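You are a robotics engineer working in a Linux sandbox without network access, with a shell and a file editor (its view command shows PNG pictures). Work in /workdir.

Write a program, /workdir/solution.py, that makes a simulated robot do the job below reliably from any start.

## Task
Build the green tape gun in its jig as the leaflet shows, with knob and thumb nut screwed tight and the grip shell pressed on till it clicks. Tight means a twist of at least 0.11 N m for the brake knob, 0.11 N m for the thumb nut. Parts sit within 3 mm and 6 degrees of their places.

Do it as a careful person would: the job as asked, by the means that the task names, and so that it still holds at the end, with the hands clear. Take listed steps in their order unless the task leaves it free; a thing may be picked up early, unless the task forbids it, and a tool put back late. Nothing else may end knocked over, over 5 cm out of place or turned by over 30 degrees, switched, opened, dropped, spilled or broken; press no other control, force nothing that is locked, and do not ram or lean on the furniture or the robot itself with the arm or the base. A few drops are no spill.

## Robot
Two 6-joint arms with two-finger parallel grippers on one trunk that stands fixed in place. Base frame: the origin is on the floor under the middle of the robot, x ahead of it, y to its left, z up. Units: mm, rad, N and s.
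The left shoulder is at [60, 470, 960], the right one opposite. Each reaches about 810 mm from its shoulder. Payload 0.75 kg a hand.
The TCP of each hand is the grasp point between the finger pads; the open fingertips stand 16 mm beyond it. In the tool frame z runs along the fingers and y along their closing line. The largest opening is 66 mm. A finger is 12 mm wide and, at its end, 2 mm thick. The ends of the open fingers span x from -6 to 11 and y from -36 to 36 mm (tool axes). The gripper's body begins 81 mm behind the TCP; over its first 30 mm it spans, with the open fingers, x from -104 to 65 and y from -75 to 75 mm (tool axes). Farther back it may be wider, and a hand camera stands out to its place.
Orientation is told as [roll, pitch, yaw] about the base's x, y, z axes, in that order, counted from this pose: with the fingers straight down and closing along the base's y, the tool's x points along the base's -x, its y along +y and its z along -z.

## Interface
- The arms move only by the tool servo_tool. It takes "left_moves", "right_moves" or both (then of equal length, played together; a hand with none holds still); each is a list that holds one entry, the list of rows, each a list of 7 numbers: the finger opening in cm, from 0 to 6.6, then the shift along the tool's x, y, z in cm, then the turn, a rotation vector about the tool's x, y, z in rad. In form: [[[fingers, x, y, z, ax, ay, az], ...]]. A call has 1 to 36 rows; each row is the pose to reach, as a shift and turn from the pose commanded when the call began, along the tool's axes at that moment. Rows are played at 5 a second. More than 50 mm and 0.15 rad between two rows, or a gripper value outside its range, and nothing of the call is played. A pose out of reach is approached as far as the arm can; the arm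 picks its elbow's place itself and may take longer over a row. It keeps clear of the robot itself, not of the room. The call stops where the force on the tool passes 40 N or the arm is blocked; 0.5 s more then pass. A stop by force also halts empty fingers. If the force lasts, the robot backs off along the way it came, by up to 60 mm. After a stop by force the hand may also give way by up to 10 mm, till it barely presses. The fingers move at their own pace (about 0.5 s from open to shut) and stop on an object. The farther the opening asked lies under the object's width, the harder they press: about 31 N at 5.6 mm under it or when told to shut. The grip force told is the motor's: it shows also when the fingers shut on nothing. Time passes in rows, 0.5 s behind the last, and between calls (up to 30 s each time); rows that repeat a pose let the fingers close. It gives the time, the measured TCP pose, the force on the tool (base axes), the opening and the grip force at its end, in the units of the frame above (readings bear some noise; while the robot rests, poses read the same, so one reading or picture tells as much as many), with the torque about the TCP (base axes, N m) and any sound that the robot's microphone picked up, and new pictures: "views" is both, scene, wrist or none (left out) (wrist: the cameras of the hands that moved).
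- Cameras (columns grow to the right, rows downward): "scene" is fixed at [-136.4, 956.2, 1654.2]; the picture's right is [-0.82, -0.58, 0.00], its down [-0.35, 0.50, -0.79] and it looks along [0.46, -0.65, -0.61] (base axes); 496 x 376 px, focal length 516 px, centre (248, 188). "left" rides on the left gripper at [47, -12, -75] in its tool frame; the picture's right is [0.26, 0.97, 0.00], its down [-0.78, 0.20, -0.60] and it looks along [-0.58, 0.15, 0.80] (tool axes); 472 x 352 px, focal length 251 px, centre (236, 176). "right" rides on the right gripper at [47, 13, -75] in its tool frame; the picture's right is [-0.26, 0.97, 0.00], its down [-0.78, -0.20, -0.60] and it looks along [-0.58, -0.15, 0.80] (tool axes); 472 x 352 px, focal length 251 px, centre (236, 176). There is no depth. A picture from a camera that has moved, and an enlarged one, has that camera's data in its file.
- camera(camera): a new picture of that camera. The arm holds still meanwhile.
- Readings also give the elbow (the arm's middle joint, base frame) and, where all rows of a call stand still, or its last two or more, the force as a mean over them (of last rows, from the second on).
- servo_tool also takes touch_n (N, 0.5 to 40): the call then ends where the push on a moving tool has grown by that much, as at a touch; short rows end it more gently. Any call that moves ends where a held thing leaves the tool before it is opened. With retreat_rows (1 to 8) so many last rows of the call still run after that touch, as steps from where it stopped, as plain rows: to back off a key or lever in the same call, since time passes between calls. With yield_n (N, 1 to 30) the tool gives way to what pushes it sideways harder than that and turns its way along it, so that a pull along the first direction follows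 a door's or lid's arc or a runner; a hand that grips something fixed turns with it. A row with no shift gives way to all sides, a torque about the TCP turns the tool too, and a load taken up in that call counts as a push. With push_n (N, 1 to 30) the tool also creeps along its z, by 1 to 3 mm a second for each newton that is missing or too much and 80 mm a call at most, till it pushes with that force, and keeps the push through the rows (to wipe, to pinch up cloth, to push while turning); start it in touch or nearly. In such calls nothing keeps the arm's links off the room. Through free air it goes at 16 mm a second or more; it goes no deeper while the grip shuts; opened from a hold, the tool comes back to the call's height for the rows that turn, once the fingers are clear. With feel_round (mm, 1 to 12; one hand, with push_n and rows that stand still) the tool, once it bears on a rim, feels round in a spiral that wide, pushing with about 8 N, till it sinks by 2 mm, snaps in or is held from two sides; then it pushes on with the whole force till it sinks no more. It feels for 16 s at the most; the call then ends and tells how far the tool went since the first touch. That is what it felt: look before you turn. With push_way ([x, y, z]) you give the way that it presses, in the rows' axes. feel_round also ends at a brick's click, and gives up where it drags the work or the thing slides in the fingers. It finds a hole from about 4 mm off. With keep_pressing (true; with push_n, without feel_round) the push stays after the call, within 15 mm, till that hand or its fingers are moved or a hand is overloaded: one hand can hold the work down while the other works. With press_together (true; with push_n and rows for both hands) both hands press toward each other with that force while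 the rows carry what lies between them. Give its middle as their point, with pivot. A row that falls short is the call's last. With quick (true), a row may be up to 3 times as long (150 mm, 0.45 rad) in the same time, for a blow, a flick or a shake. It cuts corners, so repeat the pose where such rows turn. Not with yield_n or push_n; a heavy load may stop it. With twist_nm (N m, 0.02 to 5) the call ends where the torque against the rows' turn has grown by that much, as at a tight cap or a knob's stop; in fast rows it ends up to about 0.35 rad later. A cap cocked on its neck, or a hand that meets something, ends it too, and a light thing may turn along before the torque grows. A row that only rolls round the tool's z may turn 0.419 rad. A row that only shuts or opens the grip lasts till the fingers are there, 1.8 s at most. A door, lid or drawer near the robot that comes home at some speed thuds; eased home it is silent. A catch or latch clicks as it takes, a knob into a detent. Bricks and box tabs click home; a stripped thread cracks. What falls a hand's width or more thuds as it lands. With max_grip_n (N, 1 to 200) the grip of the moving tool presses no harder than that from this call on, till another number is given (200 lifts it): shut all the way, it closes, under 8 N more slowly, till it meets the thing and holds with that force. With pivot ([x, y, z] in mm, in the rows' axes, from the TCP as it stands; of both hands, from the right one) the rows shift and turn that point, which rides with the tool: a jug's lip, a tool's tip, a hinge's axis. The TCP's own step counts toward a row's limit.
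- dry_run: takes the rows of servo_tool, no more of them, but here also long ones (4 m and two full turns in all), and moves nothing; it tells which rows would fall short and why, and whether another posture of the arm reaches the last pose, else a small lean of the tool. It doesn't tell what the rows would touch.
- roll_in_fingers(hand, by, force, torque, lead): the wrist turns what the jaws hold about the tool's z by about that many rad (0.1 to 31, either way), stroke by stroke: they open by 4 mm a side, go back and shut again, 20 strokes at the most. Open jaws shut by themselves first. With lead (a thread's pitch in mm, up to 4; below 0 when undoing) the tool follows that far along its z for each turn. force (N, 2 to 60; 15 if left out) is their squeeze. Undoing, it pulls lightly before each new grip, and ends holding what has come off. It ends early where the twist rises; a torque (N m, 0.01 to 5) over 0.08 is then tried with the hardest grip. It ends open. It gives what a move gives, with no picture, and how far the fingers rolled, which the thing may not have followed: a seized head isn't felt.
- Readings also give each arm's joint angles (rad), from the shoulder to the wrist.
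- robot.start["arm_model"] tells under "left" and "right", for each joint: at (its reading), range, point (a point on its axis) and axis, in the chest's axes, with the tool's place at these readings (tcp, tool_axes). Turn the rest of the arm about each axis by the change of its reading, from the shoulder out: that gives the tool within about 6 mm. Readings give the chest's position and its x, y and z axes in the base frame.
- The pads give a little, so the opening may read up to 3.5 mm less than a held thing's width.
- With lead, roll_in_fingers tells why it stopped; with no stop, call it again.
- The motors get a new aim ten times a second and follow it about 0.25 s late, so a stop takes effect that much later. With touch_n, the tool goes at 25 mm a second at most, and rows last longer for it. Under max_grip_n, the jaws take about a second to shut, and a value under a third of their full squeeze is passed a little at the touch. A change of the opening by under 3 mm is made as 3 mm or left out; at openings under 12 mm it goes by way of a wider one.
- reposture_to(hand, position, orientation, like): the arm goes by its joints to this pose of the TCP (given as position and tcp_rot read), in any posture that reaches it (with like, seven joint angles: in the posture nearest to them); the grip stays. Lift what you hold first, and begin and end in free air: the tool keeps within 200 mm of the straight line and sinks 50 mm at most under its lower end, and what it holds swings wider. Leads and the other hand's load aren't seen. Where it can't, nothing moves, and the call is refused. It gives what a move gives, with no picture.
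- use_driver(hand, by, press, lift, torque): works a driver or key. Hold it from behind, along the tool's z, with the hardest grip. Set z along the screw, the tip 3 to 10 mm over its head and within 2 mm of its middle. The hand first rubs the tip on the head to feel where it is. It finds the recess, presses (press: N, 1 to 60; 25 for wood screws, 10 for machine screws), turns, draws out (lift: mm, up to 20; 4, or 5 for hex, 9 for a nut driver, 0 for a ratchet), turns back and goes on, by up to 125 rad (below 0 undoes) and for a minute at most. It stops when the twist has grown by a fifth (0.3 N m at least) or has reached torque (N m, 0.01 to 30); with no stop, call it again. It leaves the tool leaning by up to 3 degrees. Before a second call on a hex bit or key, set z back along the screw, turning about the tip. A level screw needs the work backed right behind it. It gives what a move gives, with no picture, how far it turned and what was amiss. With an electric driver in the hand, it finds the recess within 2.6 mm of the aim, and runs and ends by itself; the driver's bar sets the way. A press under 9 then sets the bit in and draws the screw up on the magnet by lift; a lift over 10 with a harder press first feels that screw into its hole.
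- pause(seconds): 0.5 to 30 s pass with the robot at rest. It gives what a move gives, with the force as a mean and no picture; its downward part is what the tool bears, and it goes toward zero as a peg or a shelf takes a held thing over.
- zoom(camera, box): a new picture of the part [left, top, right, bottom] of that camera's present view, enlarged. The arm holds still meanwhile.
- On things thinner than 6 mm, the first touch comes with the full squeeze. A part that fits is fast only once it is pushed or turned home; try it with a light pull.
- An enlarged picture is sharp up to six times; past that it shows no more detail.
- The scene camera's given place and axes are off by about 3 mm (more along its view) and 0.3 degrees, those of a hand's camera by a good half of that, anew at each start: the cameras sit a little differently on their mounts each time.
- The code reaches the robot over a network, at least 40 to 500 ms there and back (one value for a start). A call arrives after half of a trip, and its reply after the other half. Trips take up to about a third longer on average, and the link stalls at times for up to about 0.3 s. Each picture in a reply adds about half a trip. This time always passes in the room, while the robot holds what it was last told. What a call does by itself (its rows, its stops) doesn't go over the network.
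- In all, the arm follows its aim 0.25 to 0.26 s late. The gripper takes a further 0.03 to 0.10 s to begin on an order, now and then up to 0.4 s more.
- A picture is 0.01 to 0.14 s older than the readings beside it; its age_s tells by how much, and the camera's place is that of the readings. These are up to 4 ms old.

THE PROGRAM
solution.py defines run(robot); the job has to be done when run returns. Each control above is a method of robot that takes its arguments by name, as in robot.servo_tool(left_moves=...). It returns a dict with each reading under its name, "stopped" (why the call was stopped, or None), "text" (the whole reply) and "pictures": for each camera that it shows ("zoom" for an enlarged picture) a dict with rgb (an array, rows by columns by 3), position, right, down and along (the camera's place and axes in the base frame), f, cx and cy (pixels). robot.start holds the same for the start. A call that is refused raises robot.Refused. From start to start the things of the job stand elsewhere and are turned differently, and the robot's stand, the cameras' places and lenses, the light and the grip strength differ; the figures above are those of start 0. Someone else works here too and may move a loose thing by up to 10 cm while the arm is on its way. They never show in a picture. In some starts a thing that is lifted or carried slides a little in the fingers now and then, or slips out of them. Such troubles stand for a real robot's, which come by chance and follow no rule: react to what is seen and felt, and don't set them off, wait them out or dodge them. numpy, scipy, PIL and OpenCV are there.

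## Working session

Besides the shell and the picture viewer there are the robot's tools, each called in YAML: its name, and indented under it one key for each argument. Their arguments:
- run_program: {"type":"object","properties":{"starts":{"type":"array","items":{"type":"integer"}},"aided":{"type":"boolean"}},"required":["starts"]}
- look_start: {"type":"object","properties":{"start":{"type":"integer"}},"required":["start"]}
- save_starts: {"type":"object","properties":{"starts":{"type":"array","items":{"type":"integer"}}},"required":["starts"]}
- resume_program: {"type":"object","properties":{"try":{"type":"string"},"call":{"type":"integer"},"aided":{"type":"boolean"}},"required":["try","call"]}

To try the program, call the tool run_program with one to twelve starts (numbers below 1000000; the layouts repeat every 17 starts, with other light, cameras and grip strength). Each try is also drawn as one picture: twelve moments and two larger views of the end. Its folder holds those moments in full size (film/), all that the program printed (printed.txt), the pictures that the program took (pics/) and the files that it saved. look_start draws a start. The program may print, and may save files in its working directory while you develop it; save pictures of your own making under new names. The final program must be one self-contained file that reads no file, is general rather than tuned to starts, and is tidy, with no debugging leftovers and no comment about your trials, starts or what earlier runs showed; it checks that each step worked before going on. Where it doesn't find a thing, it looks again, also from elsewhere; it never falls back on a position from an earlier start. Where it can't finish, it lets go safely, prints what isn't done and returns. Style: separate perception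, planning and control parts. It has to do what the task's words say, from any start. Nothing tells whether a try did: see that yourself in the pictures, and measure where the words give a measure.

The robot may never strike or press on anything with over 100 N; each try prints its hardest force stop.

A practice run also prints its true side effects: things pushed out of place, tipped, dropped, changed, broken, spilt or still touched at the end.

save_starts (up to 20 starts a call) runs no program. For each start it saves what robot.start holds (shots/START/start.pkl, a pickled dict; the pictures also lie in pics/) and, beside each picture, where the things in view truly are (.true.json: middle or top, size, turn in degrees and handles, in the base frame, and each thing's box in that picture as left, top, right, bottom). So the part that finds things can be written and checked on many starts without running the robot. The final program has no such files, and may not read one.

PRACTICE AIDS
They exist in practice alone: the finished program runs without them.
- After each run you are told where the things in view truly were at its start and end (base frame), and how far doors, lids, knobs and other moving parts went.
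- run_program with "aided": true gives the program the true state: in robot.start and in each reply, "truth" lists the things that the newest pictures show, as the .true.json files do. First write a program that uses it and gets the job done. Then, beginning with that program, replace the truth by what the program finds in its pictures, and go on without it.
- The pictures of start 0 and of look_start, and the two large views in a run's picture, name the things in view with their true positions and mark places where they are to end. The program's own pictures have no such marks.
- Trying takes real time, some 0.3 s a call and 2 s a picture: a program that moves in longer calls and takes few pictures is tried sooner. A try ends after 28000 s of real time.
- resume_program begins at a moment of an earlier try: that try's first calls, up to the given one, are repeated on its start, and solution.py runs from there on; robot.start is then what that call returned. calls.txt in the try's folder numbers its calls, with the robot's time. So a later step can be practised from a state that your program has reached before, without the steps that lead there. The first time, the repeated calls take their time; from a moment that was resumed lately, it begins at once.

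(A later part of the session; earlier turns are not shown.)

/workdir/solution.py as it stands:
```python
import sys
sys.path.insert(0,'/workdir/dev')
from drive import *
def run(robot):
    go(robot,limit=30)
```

```bash
cd /workdir && ls && wc -l src/*.py && cat build.py && ./odd.py 040 2 | head -80
```

```text
__pycache__
build.py
dev
kin0.py
mont.py
odd.py
pics
runs
shots
solution.py
src
start0
sv
sv_found
tmp
tr.sh
    19 src/00_header.py
   174 src/10_geometry.py
   159 src/20_shapes.py
   148 src/25_models.py
   353 src/30_fit.py
   311 src/35_search.py
   117 src/37_measure.py
   100 src/40_calibration.py
   171 src/45_scene.py
   599 src/50_planning.py
   213 src/60_control.py
   581 src/80_job.py
  2945 total
import glob,sys,re
def code(): return ''.join(open(f).read().rstrip()+'\n\n\n' for f in sorted(glob.glob('/workdir/src/*.py'))).rstrip()+'\n'
def final():
    s=re.sub(r'    def trace\(self, \*what\):\n        pass\n\n','',code())
    s=re.sub(r'^ *self\.trace\(.*\)\n','',s,flags=re.M)
    compile(s,'solution.py','exec'); return s
if __name__=='__main__':
    open('/workdir/dev/sol.py','w').write(code())
    if len(sys.argv)>1: open(sys.argv[1],'w').write(final())
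##### 040_start116
[69 146s] lower washer 9 [1.9 -0.6 5.4] [-4.9 3.6 7.7]
[82 172s] unregistered left [0. 0.] [-106.7 105.9 151.8]
[132 282s] unregistered left [0. 0.] [-97.9 302. 141.9]
[139 292s] unregistered left [0. 0.] [-95.7 307.5 140.5]
[181 358s] unregistered left [0. 0.] [34.9 194. 97.3]
[388 902s] move wiper right set down
[449 1021s] move cheek right hand over
[611 1494s] at grasp shell right [-0.8 -0.7 -0.5] 27.0 0
[613 1496s] shut shell 16.2 13.846299
[616 1499s] move shell right hand over
[632 1539s] move shell left hand over
!! LEFT [] calls 693 cpu 207
was50/28 hub152/78 rol262/128 kno332/168 gui712/280 rub802/333 wip876/376 che995/438 nut1081/490 she1445/597 1631
##### 040_start117
[134 287s] unregistered left [0. 0.] [-6.2 310.5 120.5]
[140 296s] unregistered left [0. 0.] [0. 318.8 121.6]
[144 311s] unregistered left [0. 0.] [-29.3 129.1 155.4]
[149 316s] unregistered left [0. 0.] [-26.8 130.2 162.6]
[302 787s] unregistered right [0. 0.] [65.6 -145.4 94.7]
[306 796s] at grasp guide right [1. -0.7 -0.7] 3.8 0.4
[311 800s] unregistered right [0. 0.] [74.2 -142.2 87.9]
[311 800s] move guide right hand over
[316 820s] unregistered left [0. 0.] [-188.6 105.4 150.4]
[324 832s] unregistered left [0. 0.] [-161.5 68.1 151.2]
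[431 1007s] move wiper right set down
[507 1161s] move cheek right hand over
!! LEFT [] calls 710 cpu 186
was53/28 hub173/84 rol266/130 kno338/167 gui767/297 rub910/377 wip982/420 che1109/485 nut1220/547 she1614/659 1708
##### 040_start118
[124 268s] unregistered left [0. 0.] [58.3 337.1 128.3]
[135 286s] unregistered left [0. 0.] [69.8 342.4 127. ]
[139 301s] unregistered left [0. 0.] [-30.1 133.1 159.5]
[144 306s] unregistered left [0. 0.] [-28.2 133.9 165.7]
[152 319s] unregistered left [0. 0.] [-27.8 132.3 152.7]
[169 352s] unregistered left [0. 0.] [37.3 220.1 81.7]
[177 364s] unregistered left [0. 0.] [43.2 211.1 79.6]
[404 982s] move wiper right hand over
[471 1115s] move cheek right hand over
[517 1198s] unregistered right [0. 0.] [-142.2 -157.2 87.8]
[524 1208s] unregistered right [0. 0.] [-147. -147. 88.1]
[531 1222s] held nut v54 sup 0.49 sc 2.0 [-36.2 24.3 84.3] t 2 n4 in [2.9 -0.3 17.6] w 23.0
<653 servo_tool> right hand out of reach, approached as far as the arm can: row 3 (row 3: joint 2 at its end (1 is at th
!! shell: the arm was stopped (it could not keep to its way)
[680 1703s] lower shell 9 [0.4 0.7 2.6] [3.5 1.7 10.8]
!! LEFT [] calls 713 cpu 195
was54/28 hub161/76 rol251/120 kno336/165 gui764/293 rub854/342 wip951/391 che1086/461 nut1183/513 she1572/625 1758
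##### 040_start119
[48 112s] held washer v3 sup 0.43 sc 1.7 [44. 75.8 83.3] t 0 n4 in [3. 0.2 12. ] w 33.5
[99 200s] unregistered left [0. 0.] [-129.9 290. 171.6]
[134 272s] unregistered left [0. 0.] [-14.6 287.6 155.5]
[140 280s] unregistered left [0. 0.] [-12.9 291. 154.5]
[203 393s] held knob v22 sup 0.52 sc 5.1 [45.2 75.3 84.8] t 1 n4 in [7.4 -0.1 18.1] w 28.9
[283 667s] at grasp guide right [-0. 0. -0.7] 6.2 0
[387 861s] at grasp wiper right [1.6 -0.1 0.2] 4.1 1.5
[392 866s] move wiper right hand over
[407 892s] unregistered right [0. 0.] [-112.7 -139.7 139.2]
[451 986s] move cheek right hand over
<518 servo_tool> stopped in row 19 (right hand): the held thing left the tool; the commanded pose is now the measured on
!! nut: the arm was stopped (stopped in row 19 (right hand): the held thing left the tool; the commanded pose is now the
!! nut: slipped out of the fingers
[556 1190s] move nut right set down
<557 servo_tool> stopped in row 8 (right hand): the held thing left the tool; the commanded pose is now the measured one
!! nut: the arm was stopped (stopped in row 8 (right hand): the held thing left the tool; the commanded pose is now the 
!! nut: slipped out of the fingers
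[592 1295s] at grasp nut left [1.1 0.7 -0.1] 4.6 0.5
[604 1313s] held nut v59 sup 0.51 sc 4.0 [-34.1 25.5 80.2] t 7 n4 in [5.1 0.1 17.1] w 23.2
[619 1335s] held nut v61 sup 0.52 sc 4.4 [-32.9 27.3 84.9] t 5 n4 in [5.4 0. 16.2] w 23.2
[714 1645s] at grasp shell right [-0.8 -1. 1. ] 3.6 1.5
!! LEFT [] calls 770 cpu 268
was53/28 hub161/82 rol253/130 kno336/175 gui634/275 rub753/335 wip836/379 che949/439 nut1065/503 she1600/702 1734
##### 040_start120
[130 262s] unregistered left [0. 0.] [47.4 358.1 122.7]
[136 269s] unregistered left [0. 0.] [60.9 356.6 125.6]
[140 283s] unregistered left [0. 0.] [-29. 131.1 160.1]
!! knob: it did not go onto its post
[454 1000s] move wiper right hand over
[522 1124s] move cheek right hand over
[582 1228s] move nut left hand over
[774 1814s] at grasp shell right [1.1 0.4 0.9] 4.5 0
```

```bash
cd /workdir && python3 build.py /tmp/final.py && wc /tmp/final.py && sed -n 1,520p /tmp/final.py
```

```text
  2934  17287 148273 /tmp/final.py
"""Builds the green tape gun in its jig.

Lengths are in mm.  Everything is planned in the work frame, whose origin is
the middle of the board's top.  The file has five parts: geometry, shapes,
perception, planning and control, followed by the job itself.
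"""

import contextlib
import functools
import itertools
import re
from collections import namedtuple

import cv2
import numpy as np
from scipy.ndimage import gaussian_filter1d
from scipy.spatial import cKDTree
from scipy.spatial.transform import Rotation


# ======================================================================
# Geometry: rigid transforms (4 x 4, mm) and the arms' kinematics
# ======================================================================

UP = np.array([0.0, 0.0, 1.0])
TOOL_DOWN = np.diag([-1.0, 1.0, -1.0])


def rigid(rotation=None, shift=None):
    pose = np.eye(4)
    if rotation is not None:
        pose[:3, :3] = rotation
    if shift is not None:
        pose[:3, 3] = shift
    return pose


def inverse(pose):
    return rigid(pose[:3, :3].T, -pose[:3, :3].T @ pose[:3, 3])


def grid(*axes):
    """Every combination of the values, one to a row."""
    return np.stack(np.meshgrid(*axes, indexing="ij"), -1).reshape(-1, len(axes))


def apply(pose, points):
    return np.asarray(points, float) @ pose[:3, :3].T + pose[:3, 3]


def shifted(pose, shift):
    """The pose, or stack of poses, moved along the outer axes."""
    moved = np.array(pose)
    moved[..., :3, 3] += shift
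    return moved


def unit(vectors):
    vectors = np.asarray(vectors, float)
    return vectors / (np.linalg.norm(vectors, axis=-1, keepdims=True) + 1e-12)


def rotation(vector):
    return cv2.Rodrigues(np.asarray(vector, float))[0]


def rotation_vector(matrix):
    return Rotation.from_matrix(matrix[:3, :3]).as_rotvec()


def rot_x(degrees):
    return rotation([np.radians(degrees), 0, 0])


def rot_y(degrees):
    return rotation([0, np.radians(degrees), 0])


def rot_z(degrees):
    return rotation([0, 0, np.radians(degrees)])


def rotation_between(a, b):
    """The smallest rotation that takes direction a to direction b."""
    a, b = unit(a), unit(b)
    axis = np.cross(a, b)
    if np.linalg.norm(axis) < 1e-9:
        axis = np.cross(a, [0.6, 0.48, 0.64])
    return rotation(unit(axis) * np.arccos(np.clip(a @ b, -1, 1)))


def angle_between(a, b):
    return np.degrees(np.arccos(np.clip(unit(a) @ unit(b), -1, 1)))


def nudged(pose, twist):
    """The pose shifted by twist[:3] and turned about its origin by twist[3:]."""
    return rigid(rotation(twist[3:]) @ pose[:3, :3], pose[:3, 3] + twist[:3])


def difference(pose, origin):
    """The twist with which nudged() takes origin to pose."""
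    turn = rotation_vector(pose[:3, :3] @ origin[:3, :3].T)
    return np.concatenate([pose[:3, 3] - origin[:3, 3], turn])


def gap(pose, other):
    """Distance (mm) and angle (degrees) between two poses."""
    twist = difference(pose, other)
    return np.linalg.norm(twist[:3]), np.degrees(np.linalg.norm(twist[3:]))


def blend(first, last, share):
    return nudged(first, share * difference(last, first))


def tool_rotation(heading, lean, roll=0.0):
    """Fingers down, leaned towards the heading, then rolled (degrees)."""
    return rot_z(heading) @ rot_y(-lean) @ TOOL_DOWN @ rot_z(roll)


def spin(axis, angles):
    """A stack of poses turned about the x (0), y (1) or z (2) axis."""
    angles = np.asarray(angles, float)
    poses = np.tile(np.eye(4), angles.shape + (1, 1))
    i, j = (axis + 1) % 3, (axis + 2) % 3
    poses[..., i, i] = poses[..., j, j] = np.cos(angles)
    poses[..., j, i] = np.sin(angles)
    poses[..., i, j] = -np.sin(angles)
    return poses


class Linkage:
    """One arm's nominal kinematics in the base frame; works on stacks too."""

    UPPER, FORE, HAND = 305.94, 300.0, 199.7
    CRANK = np.arctan2(60.0, 300.0)
    MOVING = [0, 1, 3, 4, 5, 6]

    def __init__(self, side, start):
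        model = start["arm_model"][side]
        self.shoulder = np.array(start["chest position"]) + model["point"][1]
        self.low, self.high = np.array(model["range"])[self.MOVING].T
        self.signs = np.array([-1, 1, 1, -1, 1, -1]) if side == "left" else np.ones(6)

    def links(self, joints):
        """Frames at the elbow, at the wrist (before it bends) and at the TCP."""
        a = np.moveaxis(np.asarray(joints) * self.signs, -1, 0)
        upper = rigid(None, self.shoulder) @ spin(2, a[0]) @ spin(1, a[1] + self.CRANK)
        elbow = upper @ rigid(None, UP * self.UPPER) @ spin(1, a[2] - self.CRANK)
        wrist = elbow @ rigid(None, UP * self.FORE) @ spin(2, a[3])
        return elbow, wrist, wrist @ spin(1, a[4]) @ spin(2, a[5]) @ rigid(None, UP * self.HAND)

    def forward(self, joints):
        return self.links(joints)[2]

    def solve(self, poses, near=None):
        """Joints for the poses, elbow up and the wrist bent the nearer way; NaN where out of reach."""
        wrist = poses[..., :3, 3] - poses[..., :3, 2] * self.HAND - self.shoulder
        span = np.linalg.norm(wrist, axis=-1)
        span = np.where((span < self.UPPER + self.FORE) & (span > 100), span, np.nan)
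        yaw = np.arctan2(wrist[..., 1], wrist[..., 0])
        slope = np.arccos(wrist[..., 2] / span)
        spare = (self.UPPER ** 2 - self.FORE ** 2) / span
        upper = slope - np.arccos((span + spare) / (2 * self.UPPER)) - self.CRANK
        fore = slope + np.arccos((span - spare) / (2 * self.FORE))
        turn = spin(1, -fore) @ spin(2, -yaw) @ poses
        twist = np.arctan2(turn[..., 1, 2], turn[..., 0, 2]) * self.signs[3]
        way = np.where(np.cos(twist - (0 if near is None else near[..., 3])) < 0, -1, 1)
        return np.stack([yaw, upper, fore - upper,
                         np.arctan2(way * turn[..., 1, 2], way * turn[..., 0, 2]),
                         way * np.arccos(np.clip(turn[..., 2, 2], -1, 1)),
                         np.arctan2(way * turn[..., 2, 1], -way * turn[..., 2, 0])], -1) * self.signs

    def room(self, joints):
        """Radians left to a limit or a straight elbow."""
        low = np.maximum(self.low, [-np.inf, -np.inf, self.CRANK + 0.16, -np.inf, -np.inf, -np.inf])
        return np.nan_to_num(np.minimum(joints - low, self.high - joints).min(-1), nan=-1.0)

    def loads(self, joints):
        """Levers (m) of the elbow, wrist and hand about each joint that gravity loads."""
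        elbow, wrist, tool = self.links(joints)
        hinge = elbow[..., :3, 1]
        moment = np.cross(UP, tool[..., :3, 2]) * self.HAND / 1000
        fore = (np.cross(UP, elbow[..., :3, 2]) * hinge).sum(-1) * self.FORE / 1000
        upper = (np.cross(UP, elbow[..., :3, 3] - self.shoulder) * hinge).sum(-1) / 1000
        hand = (moment * hinge).sum(-1)
        roll = (moment * wrist[..., :3, 2]).sum(-1) * self.signs[3]
        bend = (moment * wrist[..., :3, 1]).sum(-1)
        none = np.zeros_like(upper)
        return np.stack([none, 1.4 * upper + fore + 0.4 * hand, fore + 0.4 * hand,
                         0.4 * roll, 0.4 * bend, none], -1)


# ======================================================================
# Shapes: solids, meshes and the models of everything in the job
# ======================================================================


COLOUR_NAMES = ("open", "wood", "blue", "plate", "steel", "green", "black", "red", "card",
                "felt", "rubber", "white", "yellow", "brass", "finger", "hole", "paper")


class Solid:
    """Rings of equally many corners, joined into a closed surface."""

    def __init__(self, rings, colours, drawn=True):
        self.rings = np.array(rings, float)
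        bands = len(self.rings) + 1
        self.colours = [colours] * bands if isinstance(colours, str) else colours
        self.drawn = drawn

    def moved(self, pose):
        return Solid(apply(pose, self.rings), self.colours, self.drawn)


def circle(radius, centre=(0, 0), sides=24):
    turn = np.arange(sides) * 2 * np.pi / sides
    return np.c_[np.cos(turn), np.sin(turn)] * radius + centre


def rectangle(length, width, centre=(0, 0), degrees=0.0):
    corners = np.array([[1, 1], [-1, 1], [-1, -1], [1, -1]]) * [length, width] / 2
    return corners @ rot_z(degrees)[:2, :2].T + centre


def rounded(outline, radii, steps=4):
    """A polygon with its corners replaced by arcs."""
    outline = np.asarray(outline, float)
    points = []
    for i, radius in enumerate(np.broadcast_to(radii, len(outline))):
        corner = outline[i]
        if radius == 0:
            points.append(corner)
            continue
        back = unit(outline[i - 1] - corner)
        ahead = unit(outline[(i + 1) % len(outline)] - corner)
        half = np.arccos(back @ ahead) / 2
        centre = corner + unit(back + ahead) * radius / np.sin(half)
        first = corner + back * radius / np.tan(half) - centre
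        last = corner + ahead * radius / np.tan(half) - centre
        for share in np.linspace(0, 1, steps + 1):
            points.append(centre + radius * unit(first + share * (last - first)))
    return np.array(points)


def level(outline, z):
    return np.c_[outline, np.full(len(outline), float(z))]


def prism(outline, bottom, top, colour, drawn=True):
    """An anticlockwise outline, extruded along z."""
    return Solid([level(outline, bottom), level(outline, top)], colour, drawn)


def lathe(profile, colours, centre=(0, 0), sides=24, drawn=True):
    """A profile of (radius, z) points, from the underside round to the top."""
    return Solid([level(circle(r, centre, sides), z) for r, z in profile], colours, drawn)


def decal(outline, z, colour, facing=1):
    """A flat mark on a face: a hole, a label or an inlay."""
    return Solid([level(outline[::facing], z + 0.05 * facing)], colour)


class Mesh:
    """Triangles for occlusion and colour, and points along every edge."""

    CREASE = np.cos(np.radians(38))

    def __init__(self, solids, spacing=1.5):
        corners, triangles, colours, edges, normals, sides = [], [], [], [], [], []
        for solid in solids:
            self._add(solid, corners, triangles, colours, edges, normals, sides)
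        self.corners = np.array(corners)
        self.triangles = np.array(triangles)
        self.colours = np.array([COLOUR_NAMES.index(c) for c in colours])
        self.edges = np.array(edges, int).reshape(-1, 2)
        spans = np.diff(self.corners[self.edges], axis=1)[:, 0]
        counts = np.ceil(np.linalg.norm(spans, axis=1) / spacing - 1e-6).astype(int)
        self.edge_of = np.repeat(np.arange(len(counts)), counts)
        share = (np.arange(counts.sum()) - (np.cumsum(counts) - counts)[self.edge_of] + 0.5) / counts[self.edge_of]
        self.points = (self.corners[self.edges[self.edge_of, 0]]
                       + spans[self.edge_of] * share[:, None])
        self.spacing = spacing
        self.directions = unit(spans)
        self.tangents = self.directions[self.edge_of]
        self.normals = np.array(normals).reshape(-1, 2, 3)
        self.creased = (self.normals[:, 0] * self.normals[:, 1]).sum(1) < self.CREASE
        self.creased |= np.array([first != second for first, second in sides], bool)
        low, high = self.corners.min(0), self.corners.max(0)
        self.centre, self.radius = (low + high) / 2, np.linalg.norm(high - low) / 2

    def edges_facing(self, eye):
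        """Indices of the points on outlines and on creases that face the eye."""
        sight = unit(eye - self.corners[self.edges[:, 0]])
        facing = (self.normals * sight[:, None]).sum(2)
        shown = (facing[:, 0] * facing[:, 1] < 0) | (self.creased & (facing.min(1) > 0.08))
        shown &= np.abs((self.directions * sight).sum(1)) < 0.97
        return np.flatnonzero(shown[self.edge_of])

    def surface(self, spacing):
        """Points spread over the faces, with their normals and colours."""
        a, b, c = self.corners[self.triangles].transpose(1, 0, 2)
        normals = np.cross(b - a, c - a)
        areas = np.cumsum(np.linalg.norm(normals, axis=1)) / 2
        faces = np.searchsorted(areas, np.arange(0.5, areas[-1] / spacing ** 2) * spacing ** 2)
        u, v = (np.arange(len(faces))[:, None] * [0.7548777, 0.5698403] % 1).T[:, :, None]
        points = a[faces] + np.sqrt(u) * ((b - a)[faces] + v * (c - b)[faces])
        return points, unit(normals[faces]), self.colours[faces]

    def cloud(self):
        """Points all over the body, close enough together to test for clearance."""
        return np.r_[self.corners, self.points, self.surface(np.clip(self.radius / 25, 1.5, 6))[0]]

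    @staticmethod
    def _add(solid, corners, triangles, colours, edges, normals, sides):
        rings = solid.rings
        count, size = rings.shape[:2]
        index = len(corners) + np.arange(count * size).reshape(count, size)
        after = np.roll(index, -1, axis=1)
        corners.extend(rings.reshape(-1, 3))
        following = np.roll(rings, -1, axis=1)
        caps = unit(np.cross(rings, following).sum(1))
        faces = unit(np.cross(following[1:] - rings[:-1], rings[1:] - following[:-1]))
        below = -caps[0] if count > 1 else caps[0]
        faces = np.concatenate([np.tile(below, (1, size, 1)), faces, np.tile(caps[-1], (1, size, 1))])
        for ring, colour, order in ((-1, solid.colours[-1], 1), (0, solid.colours[0], -1))[:count]:
            if colour != "open":
                corners.append(rings[ring].mean(0))
                triangles.extend((len(corners) - 1, *(a, b)[::order])
                                 for a, b in zip(index[ring], after[ring]))
                colours.extend([colour] * size)
        for k, i in itertools.product(range(count), range(size)):
            band = k + 1 < count
            if band:
                triangles.append((index[k, i], after[k, i], after[k + 1, i]))
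                triangles.append((index[k, i], after[k + 1, i], index[k + 1, i]))
                colours.extend([solid.colours[k + 1]] * 2)
            if not solid.drawn:
                continue
            pair = (solid.colours[k], solid.colours[k + 1]) if count > 1 else (solid.colours[0], "open")
            if count == 1 or "open" not in pair:
                edges.append((index[k, i], after[k, i]))
                normals.append((faces[k, i], faces[k + 1, i]))
                sides.append(pair)
            if band:
                edges.append((index[k, i], index[k + 1, i]))
                normals.append((faces[k + 1, i - 1], faces[k + 1, i]))
                sides.append((solid.colours[k + 1],) * 2)


BOARD = (260.0, 700.0, 14.0)
BOARD_TOP = 754.0
PLATE = 3.0
POST_TOP = 55.0
POST_HEADING = 118.0
AXLE = np.array([45.6, 75.5])
MIDDLE_POST = np.array([-32.7, 25.3])
SQUARE_POST = MIDDLE_POST + 35.0 * rot_z(POST_HEADING)[:2, 0]
GUIDE_POST = MIDDLE_POST - 35.0 * rot_z(POST_HEADING)[:2, 0]
HANDLE = rigid(rot_z(-90), [41.9, -72.9, 27.0])


def handle_outline():
    along = np.r_[-55.8, np.linspace(-49, 49, 22), 55.8]
    front = np.c_[along, -15.5 - 1.23 * np.cos(2 * np.pi * (along - 2.0) / 27.7)]
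    t = np.linspace(-1, 1, 9)
    back = np.c_[-55.8 * t, 17.0 - 1.1 * t - 2.0 * t ** 2]
    radii = np.zeros(len(front) + len(back))
    radii[[0, len(front) - 1, len(front), -1]] = 2.7
    return rounded(np.r_[front, back], radii, 2)


def post(centre, radius, shoulder, tip, top):
    return lathe([(radius, PLATE), (radius, shoulder), (tip, shoulder + 0.01),
                  (tip, top - 1.5), (tip - 1, top)], "steel", centre, 16)


def frame_solids():
    plate = [(78.4, 67.5), (66.4, 101.6), (31.3, 107.5), (-60.7, 67.6),
             (-52.5, 17.2), (-22.6, -20.7), (61.5, -20.7)]
    peg = [(3, 0), (3, 5), (2, 6)]
    return [prism(rounded(plate, 7.6), 0, PLATE, "plate"),
            post(AXLE, 4, 66.2, 3, 78), post(MIDDLE_POST, 4, POST_TOP, 3, 74.4),
            post(GUIDE_POST, 3, POST_TOP, 2, 61.5),
            prism(rectangle(6.4, 6.4, SQUARE_POST, POST_HEADING), PLATE, POST_TOP, "steel"),
            lathe([(2, POST_TOP), (2, 60), (1, 61.5)], "steel", SQUARE_POST, 16),
            prism(rectangle(31.7, 9, (41.6, -11.6)), PLATE, 27.3, "plate"),
            decal(rectangle(36, 9, (11.6, 11.3), POST_HEADING), PLATE, "paper"),
            prism(handle_outline(), -13.8, 0, "green").moved(HANDLE),
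            lathe(peg, "green", (34, 0), 12).moved(HANDLE),
            lathe(peg, "green", (-34, 0), 12).moved(HANDLE)]


def board_solids():
    blocks = [(29.6, 7.7, (74.5, 22.5), 78.9, 5.4), (29.6, 7.7, (-16.5, 91.7), 23.5, 5.4),
              (29.6, 7.7, (-61.2, 41.8), 98.9, 5.4), (29.6, 7.7, (-41.2, -4.5), 128.2, 5.4),
              (30, 15.3, (37.7, -103), 0, 11.7), (8, 15.3, (18.7, -103), 0, 20.5),
              (8, 15.3, (63, -103), 0, 20.5), (6, 6, (-45, -300), 0, 13),
              (40, 7.5, (25.6, -237), 0, 7.3), (40, 7.5, (25.6, -273), 0, 7.3)]
    pegs = [(2.8, (-60, -225)), (3.8, (-60, -160)), (3.6, (-75, 175))]
    return ([prism(rectangle(*BOARD[:2]), -BOARD[2], 0, "wood"), decal(rectangle(12, 100, (-119, 288)), 0, "paper")]
            + [prism(rectangle(*block[:4]), 0, block[4], "blue") for block in blocks]
            + [lathe([(radius, 0), (radius, 13)], "blue", centre, 12) for radius, centre in pegs])


def bores(outline, height):
    return [decal(outline, height, "hole"), decal(outline, 0, "hole", -1)]


def part_solids():
    """Each part as it sits in the gun, with its origin under the middle of its bore."""
    hub = [(44, 0), (44, 2), (35, 2.01), (35, 48.5), (32, 48.51), (32, 2.5), (11, 2.51), (11, 61)]
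    roll = [(38.1, 0), (41.2, 0), (51, 0), (51, 48), (41.2, 48), (38.1, 48), (38.1, 0)]
    return {
        "washer": [lathe([(17, 0), (17, 4)], "felt", sides=32)] + bores(circle(4.7), 4),
        "hub": [lathe(hub, "black", sides=48), decal(circle(4.4), 61, "hole")],
        "roll": [lathe(roll, ["open", "card", "red", "red", "red", "card", "card", "open"], sides=48)],
        "knob": [lathe([(14.6, 0), (14.6, 11.8), (14.2, 11.81), (14.2, 14), (12, 16)], "green", sides=32),
                 decal(circle(3.5), 0, "hole", -1)],
        "guide": [lathe([(7, 0), (7, 51.5)], "white")] + bores(circle(3.4), 51.5),
        "rubber": [lathe([(14.3, 0), (15, 0.8), (15, 50.7), (14.3, 51.5)], "rubber", sides=32)]
        + bores(circle(4.4), 51.5),
        "wiper": [prism(rectangle(13.8, 13.8), 0, 51.5, "yellow"),
                  prism(rectangle(37.1, 1.4, (25.45, 0)), 2, 49.5, "yellow")] + bores(rectangle(7.5, 7.5), 51.5),
        "cheek": [prism(rounded(rectangle(98, 28), 7), 0, 7, "green")] + bores(circle(3.3, sides=16), 7)
        + bores(circle(2.3, (35, 0), 16), 7) + bores(circle(2.3, (-35, 0), 16), 7),
        "nut": [lathe([(6.9, 0), (6.9, 2.8), (12, 2.81), (12, 12)], "brass")] + bores(circle(3.4), 12),
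        "shell": [prism(handle_outline(), 0, 14.2, "green"), decal(rectangle(69.5, 15.7, (7.7, 0)), 14.2, "rubber")]
        + [decal(circle(3.4, (x, 0), 16), 0, "hole", -1) for x in (34, -34)],
    }


FINGER_SECTIONS = [(-81, -20, 20, 8.5, 28), (-62, -22, 22, 7, 28), (-53, -28.5, 29.5, 6, 28),
                   (-46, -28, 27, 5.5, 27.5), (-35, -20.1, 18.4, 5.2, 24.8), (16, -1.4, 8.7, 0, 1)]
HAND_BOXES = [((-21, -75, -105), (22, 75, -81)), ((-36, -36, -142), (36, 36, -95)),
              ((-104, -40, -148), (-36, 40, -105)), ((-28, -28, -235), (28, 28, -140)),
              ((22, -34, -100), (65, 34, -68))]
CAMERA_MOUNTS = {"left": rigid(rotation(np.radians([-31.14, -23.97, 72.45])), [47.2, -12.4, -74.6]),
                 "right": rigid(rotation(np.radians([-25.64, -33.36, 100.78])), [47.1, 12.6, -75.4])}


def finger_solids(opening):
    """Both fingers in the tool frame; only the tapering tips have trustworthy edges."""
    solids = []
    for side in (1, -1):
        rings = [level(np.array([[high, outer], [low, outer], [low, inner], [high, inner]])[::side]
                       * [1, side] + [0, side * opening / 2], z)
                 for z, low, high, inner, outer in FINGER_SECTIONS]
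        solids += [Solid(rings[-2:], ["open", "finger", "finger"]), Solid(rings[:-1], "finger", False)]
    return solids


def hand_solids(opening):
    boxes = [prism(rectangle(*np.subtract(high, low)[:2], np.add(high, low)[:2] / 2), low[2], high[2], "finger", False)
             for low, high in HAND_BOXES]
    return finger_solids(opening) + boxes


BOARD_MESH = Mesh(board_solids(), 2.0)
# The top and the front of the robot's stand, in the base frame.
STAND = np.r_[grid(np.arange(185, 40, -8), np.arange(-640, 641, 8), [825]),
              grid([185], np.arange(-640, 641, 8), np.arange(745, 825, 8))]


class Part:
    """A part's shape and looks, where it goes, and the turns that leave it the same."""

    def __init__(self, name, colour, seat, is_round=True, twins=()):
        self.name, self.colour, self.seat, self.round = name, colour, seat, is_round
        self.mesh = Mesh(part_solids()[name], 1.0)
        self.height = np.ptp(self.mesh.corners[:, 2])
        middle = rigid(None, UP * self.mesh.centre[2])
        self.twins = [np.eye(4)] + [middle @ rigid(turn) @ inverse(middle) for turn in twins]
        points, normals, colours = self.mesh.surface(self.mesh.radius / 6)
        own = colours == COLOUR_NAMES.index(colour)
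        self.patches, self.patch_normals = points[own], normals[own]
        self.patch_area = (self.mesh.radius / 6) ** 2


def seat_at(centre, z, heading=0.0):
    return rigid(rot_z(heading), [*centre, z])


FLIP = (rot_x(180),)
PARTS = {part.name: part for part in (
    Part("washer", "felt", seat_at(AXLE, PLATE), twins=FLIP),
    Part("hub", "black", seat_at(AXLE, PLATE + 4)),
    Part("roll", "red", seat_at(AXLE, PLATE + 6), twins=FLIP),
    Part("knob", "green", seat_at(AXLE, PLATE + 65)),
    Part("guide", "white", seat_at(GUIDE_POST, PLATE), twins=FLIP),
    Part("rubber", "rubber", seat_at(MIDDLE_POST, PLATE), twins=FLIP),
    Part("wiper", "yellow", seat_at(SQUARE_POST, PLATE, POST_HEADING), False, FLIP),
    Part("cheek", "green", seat_at(MIDDLE_POST, POST_TOP, POST_HEADING), False, (rot_z(180), rot_x(180), rot_y(180))),
    Part("nut", "brass", seat_at(MIDDLE_POST, POST_TOP + 7)),
    Part("shell", "green", shifted(HANDLE, UP * 1.5), False))}
CLOSE_FITS = ("hub", "knob", "guide", "rubber", "cheek", "nut")


# ======================================================================
# Perception: fitting models to the edges in pictures
# ======================================================================


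def certainty(mm, degrees):
    """An information matrix from standard deviations along the work's axes."""
    spread = np.r_[np.broadcast_to(mm, 3), np.radians(np.broadcast_to(degrees, 3))]
    return np.diag(1.0 / spread ** 2)


# Shades of each colour against the board's wood: brightness, red over green and
# green over blue, then their spreads (hundredths of a natural logarithm).
SHADES = {
    "wood": [(-75, 0, 4, 47, 3, 8), (-20, 0, 1, 25, 3, 4), (0, 0, 0, 12, 2, 3)],
    "table": [(-114, -27, -42, 23, 4, 3), (-56, -21, -38, 23, 3, 3), (-106, -14, -29, 60, 5, 7)],
    "green": [(-96, -83, 32, 30, 25, 9), (-45, -92, 23, 15, 10, 5), (-20, -55, 12, 25, 18, 9)],
    "red": [(-118, 89, -2, 29, 17, 9), (-117, 68, 14, 18, 12, 5), (-46, 82, -9, 20, 19, 8)],
    "yellow": [(-55, 8, 110, 35, 3, 16), (-19, 7, 90, 17, 3, 18), (10, 4, 40, 20, 3, 15)],
```

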